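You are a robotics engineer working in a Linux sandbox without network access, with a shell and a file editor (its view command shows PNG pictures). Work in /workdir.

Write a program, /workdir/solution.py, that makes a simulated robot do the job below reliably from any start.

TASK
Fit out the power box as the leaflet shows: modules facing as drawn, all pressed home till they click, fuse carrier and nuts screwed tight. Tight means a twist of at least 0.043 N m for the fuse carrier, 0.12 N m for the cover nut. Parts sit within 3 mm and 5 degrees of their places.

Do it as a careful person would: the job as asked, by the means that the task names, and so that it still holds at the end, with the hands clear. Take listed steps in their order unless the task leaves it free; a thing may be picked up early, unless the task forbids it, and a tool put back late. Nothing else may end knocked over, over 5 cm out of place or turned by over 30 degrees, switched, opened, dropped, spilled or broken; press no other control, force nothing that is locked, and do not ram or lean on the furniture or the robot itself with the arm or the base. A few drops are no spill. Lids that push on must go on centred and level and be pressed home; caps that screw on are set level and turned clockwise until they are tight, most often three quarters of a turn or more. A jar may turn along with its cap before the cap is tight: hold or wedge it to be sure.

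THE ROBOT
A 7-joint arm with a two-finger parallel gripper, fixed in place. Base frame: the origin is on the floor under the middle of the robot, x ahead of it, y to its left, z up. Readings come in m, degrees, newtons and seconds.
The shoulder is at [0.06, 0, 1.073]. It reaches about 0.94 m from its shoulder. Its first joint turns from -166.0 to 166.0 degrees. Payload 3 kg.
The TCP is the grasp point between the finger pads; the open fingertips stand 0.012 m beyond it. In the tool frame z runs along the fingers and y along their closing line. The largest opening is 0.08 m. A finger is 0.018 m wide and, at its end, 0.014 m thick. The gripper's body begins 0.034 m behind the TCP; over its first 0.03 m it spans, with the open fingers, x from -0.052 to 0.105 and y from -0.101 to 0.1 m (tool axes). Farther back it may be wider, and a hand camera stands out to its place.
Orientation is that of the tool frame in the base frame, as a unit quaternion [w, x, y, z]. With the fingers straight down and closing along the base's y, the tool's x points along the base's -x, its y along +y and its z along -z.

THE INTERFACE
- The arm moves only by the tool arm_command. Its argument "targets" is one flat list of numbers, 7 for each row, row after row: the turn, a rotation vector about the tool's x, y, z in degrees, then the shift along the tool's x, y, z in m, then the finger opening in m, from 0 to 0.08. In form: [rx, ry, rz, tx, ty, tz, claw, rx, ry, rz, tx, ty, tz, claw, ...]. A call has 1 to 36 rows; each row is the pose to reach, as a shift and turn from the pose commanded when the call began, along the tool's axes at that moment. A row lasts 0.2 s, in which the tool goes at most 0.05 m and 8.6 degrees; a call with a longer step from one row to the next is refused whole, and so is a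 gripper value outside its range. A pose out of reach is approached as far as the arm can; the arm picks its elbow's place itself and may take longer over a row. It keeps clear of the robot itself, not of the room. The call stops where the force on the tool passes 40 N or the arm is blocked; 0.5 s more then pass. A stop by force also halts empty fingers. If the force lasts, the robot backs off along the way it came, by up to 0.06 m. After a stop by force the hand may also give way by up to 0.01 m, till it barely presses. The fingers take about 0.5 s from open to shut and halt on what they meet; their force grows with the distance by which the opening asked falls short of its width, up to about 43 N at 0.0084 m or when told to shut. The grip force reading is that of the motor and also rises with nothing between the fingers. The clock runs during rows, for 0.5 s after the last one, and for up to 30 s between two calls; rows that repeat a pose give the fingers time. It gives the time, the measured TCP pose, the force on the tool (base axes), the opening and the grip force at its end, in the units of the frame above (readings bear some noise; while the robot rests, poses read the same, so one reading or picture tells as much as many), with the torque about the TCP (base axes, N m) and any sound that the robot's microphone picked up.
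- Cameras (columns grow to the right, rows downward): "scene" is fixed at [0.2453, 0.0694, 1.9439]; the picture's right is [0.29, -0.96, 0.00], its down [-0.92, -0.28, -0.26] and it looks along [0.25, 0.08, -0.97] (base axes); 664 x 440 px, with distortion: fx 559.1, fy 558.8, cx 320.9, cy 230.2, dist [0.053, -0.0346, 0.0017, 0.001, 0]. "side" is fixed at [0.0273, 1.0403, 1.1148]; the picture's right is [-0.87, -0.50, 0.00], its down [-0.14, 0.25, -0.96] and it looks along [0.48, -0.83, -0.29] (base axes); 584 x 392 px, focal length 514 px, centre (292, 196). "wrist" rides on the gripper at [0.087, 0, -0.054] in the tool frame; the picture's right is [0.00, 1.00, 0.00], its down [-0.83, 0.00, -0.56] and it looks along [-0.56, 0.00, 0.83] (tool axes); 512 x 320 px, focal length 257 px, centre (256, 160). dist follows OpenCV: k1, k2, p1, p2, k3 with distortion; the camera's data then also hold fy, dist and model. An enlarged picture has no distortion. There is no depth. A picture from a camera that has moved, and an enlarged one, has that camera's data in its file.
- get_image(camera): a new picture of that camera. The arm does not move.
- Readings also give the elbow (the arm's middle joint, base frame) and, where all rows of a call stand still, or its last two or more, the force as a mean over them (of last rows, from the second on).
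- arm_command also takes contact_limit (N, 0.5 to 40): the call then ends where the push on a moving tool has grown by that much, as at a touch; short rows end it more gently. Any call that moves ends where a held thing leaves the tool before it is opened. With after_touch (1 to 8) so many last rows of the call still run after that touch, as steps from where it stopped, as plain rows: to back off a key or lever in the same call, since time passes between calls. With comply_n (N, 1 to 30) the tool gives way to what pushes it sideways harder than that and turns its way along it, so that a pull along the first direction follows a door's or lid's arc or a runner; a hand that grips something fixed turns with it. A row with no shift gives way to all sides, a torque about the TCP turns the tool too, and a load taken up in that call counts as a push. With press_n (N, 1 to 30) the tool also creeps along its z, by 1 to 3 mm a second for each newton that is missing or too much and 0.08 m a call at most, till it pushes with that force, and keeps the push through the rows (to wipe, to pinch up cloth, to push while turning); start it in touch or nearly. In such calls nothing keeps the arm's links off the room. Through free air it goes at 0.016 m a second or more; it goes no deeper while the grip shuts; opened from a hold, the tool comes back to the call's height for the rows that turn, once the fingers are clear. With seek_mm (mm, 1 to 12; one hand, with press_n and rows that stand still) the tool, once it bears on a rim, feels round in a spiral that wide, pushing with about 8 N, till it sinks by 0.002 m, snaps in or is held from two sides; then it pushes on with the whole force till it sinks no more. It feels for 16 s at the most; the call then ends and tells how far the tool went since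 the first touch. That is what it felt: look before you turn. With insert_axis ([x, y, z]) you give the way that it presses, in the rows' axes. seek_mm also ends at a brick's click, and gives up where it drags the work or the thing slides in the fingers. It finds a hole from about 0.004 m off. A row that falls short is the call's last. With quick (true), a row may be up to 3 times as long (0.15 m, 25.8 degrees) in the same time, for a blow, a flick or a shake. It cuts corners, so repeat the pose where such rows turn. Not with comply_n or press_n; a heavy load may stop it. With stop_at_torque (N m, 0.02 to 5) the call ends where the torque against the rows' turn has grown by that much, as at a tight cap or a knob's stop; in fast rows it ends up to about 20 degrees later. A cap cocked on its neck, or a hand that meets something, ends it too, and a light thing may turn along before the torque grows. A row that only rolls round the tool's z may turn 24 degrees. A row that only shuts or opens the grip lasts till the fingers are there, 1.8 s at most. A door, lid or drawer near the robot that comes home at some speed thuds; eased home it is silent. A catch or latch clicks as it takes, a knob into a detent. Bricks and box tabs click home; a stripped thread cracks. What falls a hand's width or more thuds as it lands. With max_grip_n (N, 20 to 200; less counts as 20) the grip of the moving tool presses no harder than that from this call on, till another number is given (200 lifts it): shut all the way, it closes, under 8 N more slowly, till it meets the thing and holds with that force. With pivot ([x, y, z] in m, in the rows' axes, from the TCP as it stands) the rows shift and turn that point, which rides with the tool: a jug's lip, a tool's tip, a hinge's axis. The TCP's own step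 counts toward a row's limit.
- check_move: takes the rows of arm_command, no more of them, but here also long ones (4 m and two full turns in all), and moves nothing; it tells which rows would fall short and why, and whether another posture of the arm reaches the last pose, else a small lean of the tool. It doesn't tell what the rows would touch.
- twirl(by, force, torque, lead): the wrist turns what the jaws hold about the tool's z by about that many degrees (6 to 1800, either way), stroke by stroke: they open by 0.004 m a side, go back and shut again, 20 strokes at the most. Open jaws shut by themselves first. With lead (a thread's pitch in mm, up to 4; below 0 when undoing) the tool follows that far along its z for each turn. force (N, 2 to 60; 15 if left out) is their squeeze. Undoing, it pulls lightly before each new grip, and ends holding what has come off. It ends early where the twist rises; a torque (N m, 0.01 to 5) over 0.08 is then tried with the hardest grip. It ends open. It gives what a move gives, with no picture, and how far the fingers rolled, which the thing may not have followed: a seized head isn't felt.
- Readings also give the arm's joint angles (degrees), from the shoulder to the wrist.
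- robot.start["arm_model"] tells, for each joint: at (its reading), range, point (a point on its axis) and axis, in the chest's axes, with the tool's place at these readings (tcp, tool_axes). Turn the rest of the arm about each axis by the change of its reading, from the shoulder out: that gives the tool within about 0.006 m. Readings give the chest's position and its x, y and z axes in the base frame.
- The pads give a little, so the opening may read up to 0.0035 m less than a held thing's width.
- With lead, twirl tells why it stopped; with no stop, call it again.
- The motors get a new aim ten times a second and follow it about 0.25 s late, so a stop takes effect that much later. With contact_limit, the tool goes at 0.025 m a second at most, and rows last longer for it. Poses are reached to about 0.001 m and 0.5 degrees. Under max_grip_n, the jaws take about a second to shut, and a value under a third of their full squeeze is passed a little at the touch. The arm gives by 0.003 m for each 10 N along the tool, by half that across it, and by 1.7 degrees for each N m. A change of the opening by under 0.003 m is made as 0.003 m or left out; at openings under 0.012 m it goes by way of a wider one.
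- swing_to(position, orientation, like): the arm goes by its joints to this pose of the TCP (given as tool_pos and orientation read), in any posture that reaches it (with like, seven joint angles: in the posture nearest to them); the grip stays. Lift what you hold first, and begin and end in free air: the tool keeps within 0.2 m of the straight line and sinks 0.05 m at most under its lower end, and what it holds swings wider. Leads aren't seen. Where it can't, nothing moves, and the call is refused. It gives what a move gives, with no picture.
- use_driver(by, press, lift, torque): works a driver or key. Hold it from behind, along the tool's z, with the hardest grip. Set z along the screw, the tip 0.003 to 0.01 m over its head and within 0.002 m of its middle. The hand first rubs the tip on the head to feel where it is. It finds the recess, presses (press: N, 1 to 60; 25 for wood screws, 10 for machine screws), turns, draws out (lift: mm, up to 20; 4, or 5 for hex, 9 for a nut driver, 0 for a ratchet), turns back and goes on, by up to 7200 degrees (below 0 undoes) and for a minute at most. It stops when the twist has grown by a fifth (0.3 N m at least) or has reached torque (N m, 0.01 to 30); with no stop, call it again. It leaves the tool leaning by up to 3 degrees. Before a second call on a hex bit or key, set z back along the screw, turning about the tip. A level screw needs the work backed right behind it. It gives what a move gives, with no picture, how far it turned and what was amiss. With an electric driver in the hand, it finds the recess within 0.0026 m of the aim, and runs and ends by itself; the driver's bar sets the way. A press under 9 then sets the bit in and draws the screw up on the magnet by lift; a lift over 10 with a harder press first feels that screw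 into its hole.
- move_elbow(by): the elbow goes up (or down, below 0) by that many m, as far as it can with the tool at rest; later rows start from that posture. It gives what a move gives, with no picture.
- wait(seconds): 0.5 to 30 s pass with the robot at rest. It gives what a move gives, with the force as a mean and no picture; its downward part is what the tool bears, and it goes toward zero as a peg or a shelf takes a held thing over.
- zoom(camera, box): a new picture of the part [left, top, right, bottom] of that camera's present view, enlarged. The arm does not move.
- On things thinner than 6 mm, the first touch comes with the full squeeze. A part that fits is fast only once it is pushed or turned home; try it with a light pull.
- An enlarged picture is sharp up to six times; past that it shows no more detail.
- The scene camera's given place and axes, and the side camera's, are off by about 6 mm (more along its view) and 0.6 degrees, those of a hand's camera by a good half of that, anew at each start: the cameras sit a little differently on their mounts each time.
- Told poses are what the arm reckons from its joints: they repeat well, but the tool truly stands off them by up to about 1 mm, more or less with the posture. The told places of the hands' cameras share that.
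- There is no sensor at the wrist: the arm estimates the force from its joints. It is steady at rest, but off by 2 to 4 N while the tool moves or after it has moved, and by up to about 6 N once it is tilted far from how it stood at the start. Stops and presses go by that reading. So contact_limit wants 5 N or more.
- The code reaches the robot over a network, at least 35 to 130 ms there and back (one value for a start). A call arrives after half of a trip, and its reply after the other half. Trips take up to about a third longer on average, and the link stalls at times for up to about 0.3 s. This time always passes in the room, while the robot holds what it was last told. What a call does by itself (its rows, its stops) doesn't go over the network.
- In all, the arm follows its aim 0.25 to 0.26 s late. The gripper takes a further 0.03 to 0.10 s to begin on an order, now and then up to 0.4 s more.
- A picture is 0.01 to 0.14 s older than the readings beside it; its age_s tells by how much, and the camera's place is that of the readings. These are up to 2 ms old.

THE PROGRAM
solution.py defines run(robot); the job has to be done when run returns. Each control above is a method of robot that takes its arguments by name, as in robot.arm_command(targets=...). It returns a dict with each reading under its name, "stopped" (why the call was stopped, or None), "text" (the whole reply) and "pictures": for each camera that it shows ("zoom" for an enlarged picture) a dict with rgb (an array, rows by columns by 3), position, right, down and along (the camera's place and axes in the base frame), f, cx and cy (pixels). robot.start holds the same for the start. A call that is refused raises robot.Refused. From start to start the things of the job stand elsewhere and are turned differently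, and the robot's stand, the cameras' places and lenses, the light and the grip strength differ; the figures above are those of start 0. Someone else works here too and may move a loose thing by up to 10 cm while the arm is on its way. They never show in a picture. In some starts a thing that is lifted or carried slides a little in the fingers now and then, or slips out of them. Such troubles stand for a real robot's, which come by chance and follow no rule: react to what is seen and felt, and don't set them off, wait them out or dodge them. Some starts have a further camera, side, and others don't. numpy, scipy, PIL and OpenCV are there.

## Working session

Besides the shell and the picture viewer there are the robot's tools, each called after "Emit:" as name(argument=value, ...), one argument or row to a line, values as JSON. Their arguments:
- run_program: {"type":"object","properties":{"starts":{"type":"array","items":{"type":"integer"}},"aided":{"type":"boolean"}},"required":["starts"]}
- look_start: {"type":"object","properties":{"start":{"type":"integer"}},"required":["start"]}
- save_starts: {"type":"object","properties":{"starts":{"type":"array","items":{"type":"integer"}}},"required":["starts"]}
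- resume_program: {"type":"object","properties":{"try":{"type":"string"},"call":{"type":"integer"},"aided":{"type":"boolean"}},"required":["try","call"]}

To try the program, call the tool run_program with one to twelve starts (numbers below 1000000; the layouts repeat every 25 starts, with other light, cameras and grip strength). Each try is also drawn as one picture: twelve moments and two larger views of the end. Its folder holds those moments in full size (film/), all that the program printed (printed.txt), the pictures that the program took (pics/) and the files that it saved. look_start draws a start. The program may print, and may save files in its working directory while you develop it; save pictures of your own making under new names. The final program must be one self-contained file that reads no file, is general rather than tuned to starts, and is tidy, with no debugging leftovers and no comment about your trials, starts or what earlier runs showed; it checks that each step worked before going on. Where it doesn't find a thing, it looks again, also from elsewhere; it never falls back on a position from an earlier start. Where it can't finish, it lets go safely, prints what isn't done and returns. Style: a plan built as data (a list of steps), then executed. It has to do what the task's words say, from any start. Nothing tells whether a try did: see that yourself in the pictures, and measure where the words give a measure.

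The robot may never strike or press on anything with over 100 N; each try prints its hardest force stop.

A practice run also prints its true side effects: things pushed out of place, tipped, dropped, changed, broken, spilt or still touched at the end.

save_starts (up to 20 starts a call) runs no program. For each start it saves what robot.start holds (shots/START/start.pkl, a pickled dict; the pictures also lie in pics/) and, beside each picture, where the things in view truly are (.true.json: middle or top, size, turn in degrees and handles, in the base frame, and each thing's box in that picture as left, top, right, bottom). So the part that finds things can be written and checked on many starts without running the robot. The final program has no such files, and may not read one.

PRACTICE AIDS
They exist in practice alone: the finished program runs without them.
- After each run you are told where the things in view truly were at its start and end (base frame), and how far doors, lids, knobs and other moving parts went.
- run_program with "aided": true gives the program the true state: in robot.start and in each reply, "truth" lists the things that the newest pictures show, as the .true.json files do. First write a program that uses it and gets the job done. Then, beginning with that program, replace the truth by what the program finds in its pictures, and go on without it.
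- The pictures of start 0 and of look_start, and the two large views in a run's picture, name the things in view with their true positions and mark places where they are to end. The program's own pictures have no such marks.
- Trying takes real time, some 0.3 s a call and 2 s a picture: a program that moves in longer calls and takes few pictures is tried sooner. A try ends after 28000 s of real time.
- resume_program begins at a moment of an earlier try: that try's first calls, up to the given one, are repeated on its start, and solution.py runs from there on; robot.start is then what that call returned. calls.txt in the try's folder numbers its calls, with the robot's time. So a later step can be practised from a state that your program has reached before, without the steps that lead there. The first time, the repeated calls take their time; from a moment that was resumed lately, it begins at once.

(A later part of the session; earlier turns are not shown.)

```bash
cd /workdir; cat parts/a_*.py parts/b_*.py parts/c_*.py
```

```text
"""Fits out the power box: finds the parts with the wrist camera, stands them up and mounts them in the leaflet's order.

Poses are 4 x 4 matrices in the base frame. Lengths are in m, those of shapes in mm, angles in degrees.
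"""
from copy import copy
from dataclasses import dataclass
from itertools import product

import cv2
import numpy as np
from numpy.linalg import inv, norm
from scipy.optimize import least_squares
from scipy.spatial.transform import Rotation


class Trouble(Exception):
    """A try at a step went wrong; the step may be tried again."""


class Refusal(Trouble):
    """The robot refused a call."""


# ---------------------------------------------------------------- geometry

def turn(axis, degrees):
    angle = np.radians(np.asarray(degrees, float))
    i, j = (axis + 1) % 3, (axis + 2) % 3
    pose = np.zeros(angle.shape + (4, 4)) + np.eye(4)
    pose[..., i, i] = pose[..., j, j] = np.cos(angle)
    pose[..., j, i], pose[..., i, j] = np.sin(angle), -np.sin(angle)
    return pose


def Rx(degrees):
    return turn(0, degrees)


def Ry(degrees):
    return turn(1, degrees)


def Rz(degrees):
    return turn(2, degrees)


def shift(*xyz):
    vector = np.stack(np.broadcast_arrays(*xyz), -1) if len(xyz) == 3 else np.asarray(xyz[0], float)
    pose = np.zeros(vector.shape[:-1] + (4, 4)) + np.eye(4)
    pose[..., :3, 3] = vector
    return pose


def up(height):
    return shift(0, 0, height)


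def apply(pose, points):
    return np.asarray(points) @ pose[:3, :3].T + pose[:3, 3]


def unit(vectors):
    return vectors / (norm(vectors, axis=-1, keepdims=True) + 1e-12)


def motion(six):
    """The pose for a shift and a rotation vector (radians)."""
    pose = shift(six[:3])
    pose[:3, :3] = Rotation.from_rotvec(six[3:]).as_matrix()
    return pose


def change(start, end):
    """The shift and rotation vector that lead from one pose to another, in the axes of the first."""
    step = inv(start) @ end
    return np.r_[step[:3, 3], Rotation.from_matrix(step[:3, :3]).as_rotvec()]


def apart(start, end):
    """The distance and the angle between two poses."""
    six = change(start, end)
    return norm(six[:3]), np.degrees(norm(six[3:]))


def heading(vector):
    return np.degrees(np.arctan2(vector[..., 1], vector[..., 0]))


def block(low, high):
    """A box between two corners (mm), as a matrix that maps the cube from -1 to 1 onto it."""
    low, high = np.array(low) / 1000, np.array(high) / 1000
    return shift((low + high) / 2) @ np.diag([*abs(high - low) / 2, 1])


def gaps(first, second):
    """How far each of some blocks is at least from each of some others (below 0 where they overlap)."""
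    a, b = np.broadcast_arrays(first[:, None], second[None])
    edges = np.concatenate([a[..., :3, :3], b[..., :3, :3]], -1).swapaxes(-1, -2)
    faces = unit(edges)
    crossed = np.cross(faces[..., :3, None, :], faces[..., None, 3:, :]).reshape(*a.shape[:2], 9, 3)
    axes = np.concatenate([faces, unit(crossed + 1e-9)], -2)
    apart = abs(axes @ (a - b)[..., :3, 3:])[..., 0]
    return (apart - abs(axes @ edges.swapaxes(-1, -2)).sum(-1)).max(-1)


DOWN = Ry(180)


# ---------------------------------------------------------------- the arm

SHOULDER = np.array([0.06, 0.0, 1.073])
LINKS = [shift(a, 0, 0) @ Rx(twist) @ shift(0, 0, d) for a, d, twist in
         [(0, 0, 0), (0, 0, -90), (0, .316, 90), (.0825, 0, 90), (-.0825, .384, -90), (0, 0, 90), (.088, 0, 90)]]
FLANGE = shift(0, 0, .207) @ Rz(135)
SIGN, ZERO = np.array([1, 1, 1, -1, 1, -1, 1]), np.array([0, 0, 0, 0, 0, 180, 45])
LIMITS = np.array([[-164, 164], [-99, 99], [-164, 164], [6, 174], [-164, 164], [-33, 179], [-209, 119]])
REAR = -0.045       # the robot doesn't let its elbow go everywhere behind this x
CAMERA = shift(.087, 0, -.054) @ Ry(-34.2) @ Rz(90)


def link_frames(joints):
    """The poses of the seven links and of the tool."""
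    frames, pose = [], shift(SHOULDER)
    for link, spin in zip(LINKS, Rz(joints * SIGN + ZERO)):
        pose = pose @ link @ spin
        frames.append(pose)
    return np.array(frames + [pose @ FLANGE])


def postures(pose, last):
    """The sets of joint angles that give this tool pose with the last joint at one of some angles."""
    q7 = last + ZERO[6]
    wrist = pose @ inv(FLANGE) @ Rz(-q7) @ inv(LINKS[6])
    reach = np.einsum("nij,ni->nj", wrist[:, :3, :3], wrist[:, :3, 3] - SHOULDER)
    upper, fore = np.hypot(.316, .0825), np.hypot(.384, .0825)
    bend = ((reach ** 2).sum(1) - upper ** 2 - fore ** 2) / (2 * upper * fore)
    q4 = -np.arctan2(.0825, .316) - np.arctan2(.0825, .384) - np.arccos(np.clip(bend, -1, 1))
    across = .0825 * np.cos(q4) + .316 * np.sin(q4) - .0825
    along = .316 * np.cos(q4) - .0825 * np.sin(q4) + .384
    i = np.tile(np.flatnonzero((abs(bend) < 1) & (abs(reach[:, 2]) < abs(across))), 2)
    q5 = np.arcsin(reach[i, 2] / across[i])
    q5[len(i) // 2:] = np.pi - q5[len(i) // 2:]
    q6 = np.arctan2(along[i], across[i] * np.cos(q5)) - np.arctan2(reach[i, 1], reach[i, 0])
    q4, q5, q6 = np.degrees([q4[i], q5, q6])
    arm = wrist[i] @ Rz(-q6) @ Rx(-90) @ Rz(-q5) @ Rx(90) @ Rz(-q4) @ Rx(-90)
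    q1, q2, q3 = heading(arm[:, :, 2]), np.degrees(np.arccos(np.clip(arm[:, 2, 2], -1, 1))), heading(arm[:, 2, :2] * [-1, 1])
    angles = np.vstack([np.c_[q1, q2, q3, q4, q5, q6, q7[i]], np.c_[q1 + 180, -q2, q3 + 180, q4, q5, q6, q7[i]]])
    middle = LIMITS.mean(1)
    joints = ((angles - ZERO) * SIGN - middle + 180) % 360 - 180 + middle
    elbow_ahead = np.tile(SHOULDER[0] + arm[:, 0, :3] @ [.0825, 0, .316], 2) > REAR + 0.015
    return joints[elbow_ahead & ((joints > LIMITS[:, 0] + 4) & (joints < LIMITS[:, 1] - 4)).all(1)]


def strain(joints):
    """How awkward a posture is: joints near their limits, the elbow or the wrist turned aside."""
    share = (joints - LIMITS.mean(1)) / (np.ptp(LIMITS, axis=1) / 2)
    return (share ** 8).sum(-1) + 2 * share[..., 2] ** 2 + share[..., 4] ** 2


def posture(pose, like=None):
    """The easiest posture for a tool pose, or the one nearest to another; None if it is out of reach."""
    options = postures(pose, np.arange(-205, 116, 1.5))
    if len(options) and abs(options[:, 1]).min() < 3:       # the first and third joints are nearly in line and change fast
        options = np.vstack([options, postures(pose, options[abs(options[:, 1]).argmin(), 6] + np.arange(-3, 3, 0.03))])
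    if len(options):
        return options[np.argmin(strain(options) if like is None else norm(options - like, axis=1))]


# ---------------------------------------------------------------- shapes

def rect(width, length, z, x=0, y=0):
    return np.array([[x + a * width / 2, y + b * length / 2, z] for a, b in ((-1, -1), (1, -1), (1, 1), (-1, 1))])


def disc(diameter, z, x=0, y=0, corners=24):
    angle = np.arange(corners) * 2 * np.pi / corners
    return np.c_[x + diameter / 2 * np.cos(angle), y + diameter / 2 * np.sin(angle), np.full(corners, z)]


class Solid:
    """A convex piece lofted through rings (bottom first); a single ring is a flat marking."""

    def __init__(self, paint, *rings, rounding=0.0):
        rings = np.array(rings, float) / 1000
        ahead = np.roll(rings, -1, 1)
        self.paint, self.rounding, self.flat = paint, rounding / 1000, len(rings) == 1
        self.points = rings.reshape(-1, 3)
        ends = rings[[0, -1]]
        bottom, top = unit(np.cross(ends[:, 1] - ends[:, 0], ends[:, 2] - ends[:, 1]))
        sides = unit(np.cross(ahead[:-1] - rings[:-1], rings[1:] - rings[:-1]))
        row = np.ones((1,) + rings.shape[1:])
        bands = np.concatenate([row * (bottom if self.flat else -bottom), sides, row * top])
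        around = np.stack([rings, ahead, bands[:-1], bands[1:]], 2)
        upward = np.stack([rings[:-1], rings[1:], sides, np.roll(sides, 1, 1)], 2)
        self.edges = np.concatenate([around, upward]).reshape(-1, 4, 3)     # two ends and two face normals each
        walls = unit(np.cross(ahead - rings, top)) if self.flat else sides
        self.normals = np.vstack([top, -bottom, walls.reshape(-1, 3)])
        self.offsets = (self.normals @ self.points.T).max(1) + self.rounding + 1e-5

    def distance(self, eye, rays, shrink=0.0):
        """After how many of their lengths some rays meet the piece (infinite where they miss it), and its normals there."""
        rate = rays @ self.normals.T
        share = (self.offsets - shrink - self.normals @ eye) / np.where(abs(rate) < 1e-12, 1e-12, rate)
        enter, leave = np.where(rate < 0, share, 0), np.where(rate >= 0, share, np.inf).min(1)
        return np.where(enter.max(1) < leave, enter.max(1), np.inf), self.normals[enter.argmax(1)]

    def moved(self, pose):
        solid, turned_by = copy(self), pose[:3, :3].T
        solid.points, solid.normals = apply(pose, self.points), self.normals @ turned_by
        solid.edges = np.concatenate([apply(pose, self.edges[:, :2]), self.edges[:, 2:] @ turned_by], 1)
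        solid.offsets = self.offsets + solid.normals @ pose[:3, 3]
        return solid

    def hides(self, eye, points):
        return np.zeros(len(points), bool) if self.flat else self.distance(eye, points - eye, 0.0004)[0] < 1


def slab(paint, width, length, low, high, rounding=0.0):
    size = width - 2 * rounding, length - 2 * rounding
    return Solid(paint, rect(*size, low + rounding), rect(*size, high - rounding), rounding=rounding)


def turned(paint, *profile, x=0):
    """A round piece from (diameter, height) pairs."""
    return Solid(paint, *[disc(diameter, z, x) for diameter, z in profile])


def module(width, paint, *details):
    body = Solid("body", rect(width - 8.7, 32.3, -20), rect(width - 5.1, 35.9, -16), rect(width - 5.1, 35.9, 0))
    return [body, slab(paint, width, 45, 0, 12, rounding=1), *details]


def rocker(paint, mark):
    def sloping(ring):
        return ring + np.outer(ring[:, 1], [0, 0, 0.083])
    return [Solid(paint, rect(16.6, 35.1, 11), sloping(rect(16.6, 35.1, 13.45)), rounding=0.6),
            Solid(mark, sloping(rect(8, 3.2, 14.2, y=-13.5)))]


FACE = 12.3
BACK_ROW = [shift(x, .039, 0) for x in (-.069, -.0345, 0, .0345, .069)]
FRONT_ROW = [shift((i - 3.5) * .023, -.039, 0) for i in range(8)]
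STUDS = [shift(x, 0, 0) for x in (-.108, .108)]
SLOTS = [Solid("black", rect(width, 36.2, 0.05, *place[:2, 3] * 1000))
         for place, width in zip(BACK_ROW + FRONT_ROW, [40.2, 17.2] * 2 + [40.2] + [17.2] * 8)]
BOX_TOP = [Solid("metal", rect(243.3, 163.2, 0)), *SLOTS]
BOX_HEIGHT = 0.045
TABLE = rect(1.2, 0.7, -BOX_HEIGHT, y=0.095)        # its corners, from the box that is screwed to it

SHAPES = {
    "socket": module(45, "white", *[Solid("black", disc(d, FACE, x, y)) for d, x, y in ((8.6, 0, 11), (6.3, 9.5, -9), (6.3, -9.5, -9))]),
    "dimmer": module(45, "white", *[Solid("black", disc(1.9, FACE, *Rz(a)[:2, 0] * 18, 8)) for a in range(-30, 211, 40)],
                     turned("metal", (6, 12), (6, 19.6), (4.4, 21))),
    "switch": module(22, "white", *rocker("white", "red")),
    "main switch": module(22, "red", *rocker("red", "white")),
    "fuse": module(22, "gloss", Solid("black", disc(6.8, 12.1))),
    "blank": module(22, "grey"),
    "lamp": module(22, "green", turned("white", (6, 12), (6, 16.6), (4.4, 18))),
    "charger": module(22, "blue", *[Solid(paint, rect(w, h, z, y=y)) for y in (8.5, -8.5)
                                    for paint, w, h, z in (("black", 13, 6, FACE), ("white", 10.3, 2.3, FACE + .1))]),
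    "data": module(22, "yellow", Solid("black", rect(12.9, 9.8, FACE, y=2.3)), Solid("black", rect(6, 4.4, FACE, y=-5))),
    "carrier": [turned("black", (14.8, 0), (16, 0.6), (16, 15.4), (14.8, 16)), turned("white", (4.2, -22), (6, -20.5), (6, 0))],
    "lens": [turned("orange", (13.5, 0), (13.5, 7.8), (12.9, 11.3), (7, 12.5))],
    "knob": [turned("grey", (23.4, 0), (23.4, 8.8), (22.3, 14.8), (12, 15.8))],
    "nut": [turned("brass", (17.5, 0), (17.5, 10.6), (16.2, 13.8), (8, 14.8))],
    "cover": [slab("cream", 244, 164, 0, 8), *[Solid("gap", rect(185.2, 46.8, 8.05, y=y)) for y in (39, -39)],
              *[Solid("black", disc(5.5, 8.05, x)) for x in (108, -108)], slab("cream", 98, 12, 8, 26)],
    "cover's bars": [Solid("cream", rect(w, h, 0, x, y), rect(w, h, 8, x, y)) for w, h, x, y in
                     ((244, 20, 0, 72), (244, 32, 0, 0), (244, 20, 0, -72), (30, 164, 107, 0), (30, 164, -107, 0))],
    "rack": [slab("wood", 230, 44, -28, 0, rounding=1), Solid("black", disc(7.5, 0.05))],
    "box": [slab("metal", 244, 164, -45, 0), *SLOTS, slab("metal", 292, 24, -45, -42), slab("metal", 278, 10, -42, -39),
            *[turned("metal", (5, 0), (5, 17), x=x) for x in (-108, 108)]],
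    "leaflet": [Solid("gap", rect(420, 297, -4, y=148.5), rect(420, 297, 0, y=148.5))],
    "easel": [Solid("gap", rect(424, 190, 0, y=98), rect(424, 190, 6, y=98))],
    "finger": [Solid("gap", rect(18, 14, -6, y=7), rect(18, 14, 12, y=7)),
               Solid("gap", rect(22, 19, -34, y=17.5), rect(22, 19, -6, y=17.5))],
}
BLOCKS = {kind: np.array([block(s.points.min(0) * 1000 - s.rounding * 1000, s.points.max(0) * 1000 + s.rounding * 1000)
                          for s in solids if not s.flat]) for kind, solids in SHAPES.items()}
CORNERS = {kind: np.vstack([s.points + s.rounding * np.sign(s.points - s.points.mean(0)) for s in solids if not s.flat])
           for kind, solids in SHAPES.items()}

SQUARE = ("socket", "dimmer")
NARROW = ("blank", "switch", "main switch", "fuse", "lamp", "charger", "data")
CAPS = ("lens", "knob", "nut")
ROUND = ("carrier", *CAPS)


@dataclass(eq=False)
class Thing:
    kind: str
    pose: np.ndarray
    likelihood: float = 0.0
    mounted: bool = False
    studied: bool = False       # for a cap: it was seen from straight above, so it is known how it lies

    @property
    def solids(self):
        return SHAPES[self.kind]

    @property
    def blocks(self):
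        return self.pose @ BLOCKS[self.kind]

    @property
    def corners(self):
        return apply(self.pose, CORNERS[self.kind])

    @property
    def middle(self):
        return apply(self.pose, (CORNERS[self.kind].min(0) + CORNERS[self.kind].max(0)) / 2)

    @property
    def floor(self):
        return self.corners[:, 2].min()

    @property
    def radius(self):
        return norm(self.corners - self.middle, axis=1).max()

    @property
    def tilt(self):
        return np.degrees(np.arccos(np.clip(self.pose[2, 2], -1, 1)))


def overlap(first, second):
    """How deep two things would be in each other."""
    return -gaps(first.blocks, second.blocks).min()


def resting(kind, turned_by):
    """A thing's pose, turned so, with its middle over the origin and its lowest point at height 0."""
    thing = Thing(kind, turned_by)
    return shift(*-thing.middle[:2], -thing.floor) @ turned_by


def fingers(tool, opening):
    return [Thing("finger", tool @ Rz(side) @ shift(0, opening / 2, 0)) for side in (0, 180)]
```

```bash
cd /workdir; cat parts/d_*.py parts/e_*.py
```

```text
# ---------------------------------------------------------------- seeing

class View:
    """A picture with its camera; mount corrects the camera's told pose."""

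    def __init__(self, picture, mount):
        self.rgb = picture["rgb"].astype(np.float32)
        self.focal, self.centre = picture["f"], np.array([picture["cx"], picture["cy"]]) - 0.5
        self.told = shift(picture["position"])
        self.told[:3, :3] = Rotation.from_matrix(np.c_[picture["right"], picture["down"], picture["along"]]).as_matrix()
        self.pose = self.told @ mount
        self.eye = self.pose[:3, 3]
        self.image = cv2.GaussianBlur(np.sqrt(self.rgb + 8), (0, 0), 0.8)
        red, green, blue = 2 * np.log(self.image).transpose(2, 0, 1)
        self.tints = np.dstack([(red + green + blue) / 3, green - (red + blue) / 2, (red - blue) / 2])

    def project(self, points):
        local = (points - self.eye) @ self.pose[:3, :3]
        return local[..., :2] / np.maximum(local[..., 2:], 1e-3) * self.focal + self.centre

    def rays(self, pixels):
        slope = (pixels - self.centre) / self.focal
        return np.concatenate([slope, np.ones_like(slope[..., :1])], -1) @ self.pose[:3, :3].T

    def scale(self, point):
        """Pixels per mm at a point."""
        return self.focal / max((point - self.eye) @ self.pose[:3, 2], 0.01) / 1000

    def on_level(self, pixels, height):
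        rays = self.rays(pixels)
        return self.eye + rays * (height - self.eye[2]) / np.minimum(rays[..., 2:], -1e-3)

    def inside(self, pixels, border=1):
        return ((pixels > border) & (pixels < np.array(self.rgb.shape[1::-1]) - 1 - border)).all(-1)


def sample(image, pixels):
    return cv2.remap(image, np.asarray(pixels, np.float32), None, cv2.INTER_LINEAR, borderMode=cv2.BORDER_REPLICATE)


def outline(solids, pose, view, screens=()):
    """Points on a shape's visible edges, their pixels and the edges' normals in the picture.

    screens are things that may stand in the way.
    """
    eye = apply(inv(pose), view.eye)
    points, along, owner = [], [], []
    for index, solid in enumerate(solids):
        a, b, left, right = solid.edges.transpose(1, 0, 2)
        ray = unit(eye - a)
        facing_left, facing_right = (left * ray).sum(1), (right * ray).sum(1)
        rim = (facing_left > 0) != (facing_right > 0)
        sharp = solid.flat | ((left * right).sum(1) < 0.6) & (solid.rounding == 0)
        drawn = rim | sharp & (np.minimum(facing_left, facing_right) > 0.1)
        bulge = unit(left * abs(facing_right)[:, None] + right * abs(facing_left)[:, None]) * solid.rounding
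        length = norm(view.project(apply(pose, a)) - view.project(apply(pose, b)), axis=1)
        count = np.where(drawn, np.clip(np.round(length / 5), 1, 80), 0).astype(int)
        i = np.repeat(np.arange(len(a)), count)
        share = (np.arange(len(i)) - np.repeat(np.cumsum(count) - count, count) + 0.5) / count[i]
        points.append(a[i] + share[:, None] * (b - a)[i] + bulge[i])
        along.append(unit(b - a)[i])
        owner.append(np.full(len(i), index))
    points, along, owner = np.vstack(points), np.vstack(along), np.concatenate(owner)
    pixels = view.project(apply(pose, points))
    seen = view.inside(pixels, 3)
    for index, solid in enumerate(solids):
        seen &= ~solid.hides(eye, points) | (owner == index)
    for screen in screens:
        back = inv(screen.pose)
        for solid in screen.solids:
            seen &= ~solid.hides(apply(back, view.eye), apply(back @ pose, points))
    tangent = unit(view.project(apply(pose, points + 1e-4 * along)) - pixels)
    return points[seen], pixels[seen], (tangent[:, ::-1] * [1, -1])[seen]


def find_edges(view, pixels, normals, reach):
    """The nearest clear colour step along each normal: its offset in pixels and how clear it is (0 to 1)."""
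    steps = np.arange(-int(reach) - 2, int(reach) + 3)
    line = pixels[:, None] + normals[:, None] * steps[:, None]
    aside = (normals[:, ::-1] * [1.5, -1.5])[:, None]
    profile = sum(sample(view.image, line + k * aside) for k in (-1, 0, 1)) / 3
    slope = norm(profile[:, 2:] - profile[:, :-2], axis=2)
    before, peak, after = slope[:, :-2], slope[:, 1:-1], slope[:, 2:]
    clear = peak ** 2 / (peak ** 2 + 0.6 ** 2) * ((peak >= before) & (peak > after))
    best = (clear * np.sqrt(peak) * np.exp(-0.7 * (steps[2:-2] / reach) ** 2)).argmax(1)
    before, peak, after, clear = (v[np.arange(len(best)), best] for v in (before, peak, after, clear))
    return steps[2:-2][best] + np.clip(0.5 * (after - before) / np.maximum(2 * peak - before - after, 1e-6), -0.5, 0.5), clear


def refine(solids, pose, view, spread, reaches, screens=(), axes=np.eye(4)):
    """Fits a shape's pose to the edges in a view; also tells what share of its edges is there.

    spread says how far it may be off along and about some axes (m, radians); reaches are in pixels.
    """
    origin, weights, total = shift(pose[:3, 3] - axes[:3, 3]) @ axes, np.asarray(spread, float) ** -2, np.zeros(6)
    local = inv(origin) @ pose
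    for reach in reaches:
        points, pixels, normals = outline(solids, pose, view, screens)
        if len(points) < 12:
            return pose, 0.0
        offset, clear = find_edges(view, pixels, normals, reach)
        moved = [view.project(apply(origin @ motion(total + d) @ local, points)) for d in np.eye(6) * 1e-5]
        slopes = ((moved - pixels) * normals).sum(2) / 1e-5
        step = np.zeros(6)
        for share in (1, 0.6, 0.35, 0.25):
            trust = slopes * clear / (1 + ((offset - step @ slopes) / max(share * reach, 0.6)) ** 2) ** 2 / 4
            step = np.linalg.solve(trust @ slopes.T + np.diag(weights), trust @ offset - total * weights)
        total += step
        pose = origin @ motion(total) @ local
    return pose, float(np.mean(clear * (abs(offset - step @ slopes) < 1.5)))


def edge_maps(image, slack, blind=False):
    """For each of eight directions, how clear an edge lies within some pixels of each place; blind pixels tell nothing."""
    dy, dx = np.gradient(image, axis=(0, 1))
    xx, xy, yy = (dx * dx).sum(2), (dx * dy).sum(2), (dy * dy).sum(2)
    size = 2 * int(np.ceil(slack)) + 1
    maps = []
    for angle in np.arange(8) * np.pi / 4:
        power = np.maximum((xx - yy) * np.cos(angle) + 2 * xy * np.sin(angle) - 0.3 * (xx + yy), 0)
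        clear = np.float32(np.minimum(power / (power + 0.06), np.where(blind, 0.45, 1)))
        near = cv2.dilate(clear, cv2.getStructuringElement(cv2.MORPH_ELLIPSE, (size, size)))
        maps.append(np.pad(cv2.blur(near, (size, size))[1:-1, 1:-1], 1, constant_values=0.35))
    return np.array(maps)


def search(solids, turns, spots, view, maps, screens=()):
    """Tries a shape in each of some turns at each of some spots; gives a (score, pose) for each turn, best first."""
    middle, corner = spots.mean(0), np.array(maps.shape[:0:-1])[:, None, None] - 1
    local = np.float32((spots - middle) @ view.pose[:3, :3]).T[:, :, None]
    hits = []
    for pose in shift(middle) @ turns:
        points, _, normals = outline(solids, pose, view, screens)
        skip = len(points) // 80 + 1
        seen = local + np.float32(apply(inv(view.pose) @ pose, points[::skip])).T[:, None]
        column, row = np.clip(np.int32(seen[:2] / seen[2] * view.focal + view.centre[:, None, None] + 0.5), 0, corner)
        scores = (maps[np.int32(np.round(heading(normals[::skip]) / 22.5)) % 8, row, column] - 0.4).sum(1) * skip
        hits.append((scores.max(), shift(spots[scores.argmax()] - middle) @ pose))
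    return sorted(hits, key=lambda hit: -hit[0])


def find_box(view, guess, span, yaws):
    """Searches the level plane round a guess for the pattern of the box's slots; gives the pose and the likeness."""
    cell = 0.003 if span > 0.1 else 0.001
    half = np.round(np.array([.118, .078]) / cell).astype(int)
    pattern = np.ones(2 * half[::-1] + 1, np.float32)
    for slot in SLOTS:
        cv2.fillConvexPoly(pattern, np.int32((slot.points[:, :2] / cell + half) * 16), 0, shift=4)
    nx, ny = half + int(span / cell)
    y, x = np.mgrid[-ny:ny + 1, -nx:nx + 1] * cell
    grey, found = view.image.mean(2), []
    for frame in guess @ Rz(yaws):
        flat = sample(grey, view.project(apply(frame, np.dstack([x, y, 0 * x]))))
        _, likeness, _, corner = cv2.minMaxLoc(cv2.matchTemplate(flat, pattern, cv2.TM_CCOEFF_NORMED))
        found.append((frame @ shift(*(corner + half - [nx, ny]) * cell, 0), likeness))
    return max(found, key=lambda hit: hit[1])


def calibrate(sightings, box):
    """The camera's mount and the box's pose that agree best with (told camera pose, box as seen from it) pairs."""
    def misfit(x):
        rows = [change(box @ motion(x[6:]), told @ motion(x[:6]) @ seen) * [1, 1, 1, .25, .25, .25] for told, seen in sightings]
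        return np.r_[np.ravel(rows), x[:6] * 0.03, x[9:11] * 0.3] * 1000
    fit = least_squares(misfit, np.zeros(12), loss="soft_l1", f_scale=0.5)
    return motion(fit.x[:6]), box @ motion(fit.x[6:]), abs(fit.fun).max() / 1000



# ---------------------------------------------------------------- telling things apart

PAINTS = {      # brightness against the table's and its spread; greenness and warmth against grey (all logarithms)
    "table": (-.1, .4, .10, 0), "metal": (0, .8, 0, 0), "cream": (.3, .35, 0, .08), "white": (.42, .3, 0, .03),
    "grey": (.05, .3, 0, 0), "gloss": (-.5, .4, 0, 0), "body": (-.52, .3, -.01, 0), "black": (-.85, .45, 0, 0),
    "blue": (-.25, .35, -.03, -.41), "green": (-.25, .35, .44, -.05), "red": (-.35, .35, -.45, .55),
    "yellow": (-.05, .35, .45, .68), "wood": (0, .4, .03, .26), "orange": (-.3, .4, .22, .84), "brass": (-.2, .6, .45, .75),
}
FAMILIES = [    # kinds of one outline, and the ways that it can lie, each with the range of turns that look different
    (NARROW, [(np.eye(4), 180), (Ry(81), 360), (Rx(76), 360), (Rx(180), 180)]),
    (SQUARE, [(np.eye(4), 90), (Ry(81), 360), (Rx(180), 90)]),
    (("carrier",), [(Ry(90), 360), (Rx(180), 1)]),
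    *[((kind,), [(np.eye(4), 1), (Ry(90), 360), (Rx(180), 1)]) for kind in CAPS],
]
FINDABLE = {"carrier": 350, "lens": 250, "nut": 300, "knob": 330, "cover": 9000, "rack": 12000,      # least likelihoods
            **dict.fromkeys(NARROW, 800), **dict.fromkeys(SQUARE, 1400)}
LEVELS = {"box": (0, .008, .012), "cover": (.008,), "rack": (0,)}       # heights at which a fallen part may lie on these
LEVEL, LEANING = (.003, .003, .0001, .01, .01, .1), (.003, .003, .002, .12, .12, .1)      # spreads of a resting thing's pose


def misfit(tints, paint, upward=1.0):
    """How unlike a paint some pixels are; the less a face is turned upward, the darker and greener it shows."""
    if paint not in PAINTS:
        return np.ones(tints.shape[:-1])
    (light, spread, *hue), shade = PAINTS[paint], np.clip(1 - upward, 0, 1)
    hue, seen = np.array(hue), tints[..., 1:] + PAINTS["table"][2:] - np.multiply.outer(shade ** 2, [0.06, -0.02])
    strength = np.clip(seen @ hue / (hue @ hue + 1e-9), 0.6, 1.3)
    off = ((seen - strength[..., None] * hue) ** 2).sum(-1) / (0.03 + 0.15 * norm(hue)) ** 2
    return np.log(spread / 0.35) + np.log1p(off + ((tints[..., 0] - light + 0.55 * shade) / spread) ** 2)


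def balance(view, table):
    """Makes a view's tints relative to the table's, as bright as the table is in this view."""
    view.tints -= table
    bare = misfit(view.tints, "table") < 1.2
    if bare.mean() > 0.15:
        view.tints[..., 0] -= np.median(view.tints[bare, 0])
    return view


def in_line(things, view, point, radius):
    """Those things that may show near a point in the view."""
    ray = unit(point - view.eye)
    return [thing for thing in things if norm(np.cross(thing.middle - view.eye, ray)) < thing.radius + 1.5 * radius]


def edge_gain(solids, pose, view, others):
    """By how many mm the edges of a shape that are there outweigh those that are missing."""
    _, pixels, normals = outline(solids, pose, view, others)
    if not len(pixels):
        return 0.0
    offset, clear = find_edges(view, pixels, normals, 2)
    return (clear * (abs(offset) < 1.5) - 0.4).sum() * 5 / view.scale(pose[:3, 3])


def likeliest(guesses, view, others):
    """Of some things in about one place, the one that best explains the colours and edges there."""
    scale, pixels = view.scale(guesses[0].middle), np.vstack([view.project(thing.corners) for thing in guesses])
    step, size = max(round(0.7 * scale), 1), np.array(view.rgb.shape[1::-1])
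    low, high = np.clip([pixels.min(0), pixels.max(0) + 1], 0, size).astype(int)
    row, column = np.mgrid[low[1]:high[1]:step, low[0]:high[0]:step].reshape(2, -1)
    tints, rays = view.tints[row, column], view.rays(np.c_[column, row])

    def painted(things, depth, cost):
        for thing in things:
            eye, local = apply(inv(thing.pose), view.eye), rays @ thing.pose[:3, :3]
            for solid in thing.solids:
                distance, normals = solid.distance(eye, local)
                i = distance < depth
                depth[i], cost[i] = distance[i], misfit(tints[i], solid.paint, normals[i] @ thing.pose[2, :3])
        return depth, cost

    depth, cost = painted(others, np.full(len(rays), 1e3), misfit(tints, "table"))
    for thing in guesses:
        colours = (cost - painted([thing], depth.copy(), cost.copy())[1]).sum() * (step / scale) ** 2
        thing.likelihood = colours + 8 * edge_gain(thing.solids, thing.pose, view, others)
    return max(guesses, key=lambda thing: thing.likelihood)


def fit(solids, pose, view, others, spread=LEVEL, reaches=(3, 2, 1.2, 0)):
    """As refine, with reaches in mm."""
    scale = view.scale(pose[:3, 3])
    return refine(solids, pose, view, spread, [max(reach * scale, 2) for reach in reaches], others)[0]


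def has_hole(thing, view):
    """Whether the middle of a module's face is darker than the rest of it."""
    middle, around = (sample(view.tints, view.project(apply(thing.pose, disc(d, 12) / 1000))[None])[0, :, 0] for d in (4, 15))
    return np.median(middle) < np.median(around) - 0.12


def is_open(cap, view):
    """Whether the rim of a hole shows all round in the upper end of a standing cap."""
    rim = view.project(apply(cap.pose, disc(0.0065, CORNERS[cap.kind][:, 2].max() * (cap.tilt < 90))))
    return np.percentile(find_edges(view, rim, unit(rim - rim.mean(0)), view.scale(cap.middle))[1], 25) > 0.6


def identify(thing, view, others, kinds):
    """A thing with its kind and facing chosen among those that have its outline, and fitted with all its details."""
    family, facings = (NARROW, (0, 180)) if thing.kind in NARROW else (SQUARE, (0, 90, 180, 270)) if thing.kind in SQUARE else ((), (0,))
    alike = sorted({thing.kind, *[kind for kind in family if kind in kinds]})
    thing = likeliest([Thing(kind, thing.pose @ Rz(facing)) for kind in alike for facing in facings], view, others)
    thing = likeliest([thing, Thing(thing.kind, fit(thing.solids, thing.pose, view, others, reaches=(2, 1.2, 0)))], view, others)
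    if thing.kind in ROUND and 25 < thing.tilt < 155:
        thing.pose = shift(thing.pose[:3, 3]) @ Rz(heading(thing.pose[:, 2])) @ Ry(thing.tilt)
    if thing.kind in ("fuse", "blank") and thing.tilt < 20:
        thing.kind = "fuse" if has_hole(thing, view) else "blank"
    return thing


def patch(middle, span, step):
    line = np.arange(-round(span / step), round(span / step) + 1) * step
    return np.array([[x, y, 0] for x in line for y in line]) + middle


def explained(view, things, border):
    """Where a view is expected to show the edges of known things, or the insides of their holes."""
    mask = np.zeros(view.rgb.shape[:2], np.uint8)
    for thing in things:
        for pixel in outline(thing.solids, thing.pose, view, [other for other in things if other is not thing])[1]:
            cv2.circle(mask, np.int32(np.round(pixel)), border, 1, -1)
        for hole in SLOTS if thing.kind == "box" else []:
            if not any(other.mounted and apart(other.pose, thing.pose @ shift(hole.points.mean(0)))[0] < 0.001 for other in things):
                cv2.fillConvexPoly(mask, np.int32(view.project(apply(thing.pose, hole.points))), 1)
    return mask > 0


def recognise(view, spot, span, kinds, others, rests_tried=None):
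    """The likeliest thing of these kinds that rests within some span of a spot."""
    others = in_line(others, view, spot, span + 0.035)
    maps = edge_maps(view.image, 1.5 * view.scale(spot), explained(view, others, 3))
    spots, found = patch(spot, span, 0.002), []
    for family, rests in FAMILIES:
        wanted, core = [kind for kind in family if kind in kinds], SHAPES[family[0]][:2]
        if not wanted:
            continue
        poses = [fit(core, pose, view, others) for rest, turns in rests[:rests_tried] for _, pose in
                 search(core, Rz(np.arange(0, turns, 10)) @ resting(family[0], rest), spots, view, maps, others)[:2]]
        for pose in sorted(poses, key=lambda pose: -edge_gain(core, pose, view, others))[:3]:
            leaning = Thing(family[0], fit(core, pose, view, others, LEANING))
            if leaning.tilt > 20 and edge_gain(core, leaning.pose, view, others) > edge_gain(core, pose, view, others) + 20:
                ray = leaning.middle - view.eye
                pose = shift(ray * (spot[2] - leaning.floor) / ray[2]) @ leaning.pose
            found.append(likeliest([Thing(kind, pose) for kind in wanted], view, others))
    return identify(max(found, key=lambda thing: thing.likelihood), view, others, kinds)


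def relocate(thing, view, span, others):
    """A thing where it shows now, if it has shifted by up to some span but not turned."""
    others = in_line(others, view, thing.middle, span + thing.radius)
    maps = edge_maps(view.image, 1.5 * view.scale(thing.middle), explained(view, others, 3))
    _, pose = search(thing.solids, (shift(-thing.middle) @ thing.pose)[None], patch(thing.middle, span, 0.002), view, maps, others)[0]
    return likeliest([Thing(thing.kind, fit(thing.solids, pose, view, others, (.003, .003, .0001, .001, .001, .001)))], view, others)


def find_on(base, views, kinds, others):
    """Things of these kinds that may lie on the box, the cover or the rack: found in one view, their heights in another."""
    first, second = views
    rows, height = ((0,), 0) if base.kind == "rack" else ((-.055, 0, .055), 0.008)
    for spot in apply(base.pose, [[x, y, height] for x in (-.09, -.03, .03, .09) for y in rows]):
        thing = recognise(first, spot, 0.032, kinds, others)
        if thing.likelihood > FINDABLE[thing.kind] / 3:
            ray, near = thing.middle - first.eye, in_line(others, second, thing.middle, 0.04)
            poses = shift(np.outer(base.pose[2, 3] + np.arange(-0.021, 0.03, 0.0015) - thing.floor, ray / ray[2])) @ thing.pose
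            poses = sorted(poses, key=lambda pose: -edge_gain(thing.solids, pose, second, near))[:4]
            seen = likeliest([Thing(thing.kind, fit(thing.solids, pose, second, near, reaches=(2, 1.2, 0))) for pose in poses], second, near)
            seen.likelihood = np.sqrt(max(seen.likelihood, 0) * thing.likelihood)
            lifts = [lift for level in LEVELS[base.kind] if abs(lift := base.pose[2, 3] + level - seen.floor) < 0.004]
            seen.pose = shift(ray / ray[2] * min(lifts, key=abs, default=0)) @ seen.pose
            if all(norm(seen.middle - other.middle) > 0.012 for other in others if other is not base):
                yield seen


def find_flat(kind, view, spots, others, lean=0):
    """Searches a wide view for the cover or the rack, lying at one of some spots and leaning by up to so much."""
    leans = [Rx(x) @ Ry(y) for x, y in product(range(-lean, lean + 1, 12), repeat=2) if np.hypot(x, y) <= lean]
    turns = np.concatenate([Rz(np.arange(0, 180, 4)) @ leaning @ resting(kind, np.eye(4)) for leaning in leans])
    hits = search(SHAPES[kind], turns, spots, view, edge_maps(view.image, 2))[:6 + lean]
    spread = (.006, .006, .01, .1, .1, .05) if lean else (.006, .006, .0001, .001, .001, .05)
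    poses = [fit(SHAPES[kind], pose, view, others, spread, (8, 5, 0)) for _, pose in hits]
    return max((likeliest([Thing(kind, pose)], view, others) for pose in poses), key=lambda thing: thing.likelihood)


def find_leaflet(view, box, others):
    """The leaflet and the foot of its easel, by the outline that it cuts out of the table's green."""
    green = cv2.GaussianBlur(np.clip(view.tints[..., 1], -0.08, -0.02) * 40, (0, 0), 1)[..., None]
    spots = apply(box, patch([0, 0.25, -BOX_HEIGHT], 0.25, 0.005))
    turns = Rz(heading(box[:, 0]) + np.arange(-30, 31, 2)) @ Rx(60)
    _, pose = search(SHAPES["leaflet"], turns, spots, view, edge_maps(green, 2), others)[0]
    return [Thing("leaflet", pose, mounted=True), Thing("easel", pose @ Rx(-60), mounted=True)]


def silhouettes(view, things, border):
    mask = np.zeros(view.rgb.shape[:2], np.uint8)
    for thing in things:
        for solid in thing.solids:
            cv2.fillConvexPoly(mask, cv2.convexHull(np.int32(np.round(view.project(apply(thing.pose, solid.points))))), 1)
    return cv2.dilate(mask, np.ones((2 * border + 1,) * 2, np.uint8)) > 0


def oddest_spot(view, box, things, tried):
    """The pixel where the table in a wide view shows most of what no known thing explains, and how much."""
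    smooth = cv2.medianBlur(np.uint8(view.image * 15), 41) / 15
    oddness = np.clip(norm(view.image - smooth, axis=2) - 0.8, 0, 1.5) + np.clip(misfit(view.tints, "table") - 1.8, 0, 1)
    table = np.zeros(oddness.shape, np.uint8)
    cv2.fillConvexPoly(table, np.int32(view.project(apply(box, TABLE))), 1)
    oddness *= (cv2.erode(table, np.ones((7, 7), np.uint8)) > 0) & ~silhouettes(view, things, 3)
    for pixel in tried:
        cv2.circle(oddness, np.int32(pixel), 8, 0, -1)
    _, most, _, pixel = cv2.minMaxLoc(cv2.GaussianBlur(oddness, (0, 0), 3))
    return np.array(pixel, float), most
```

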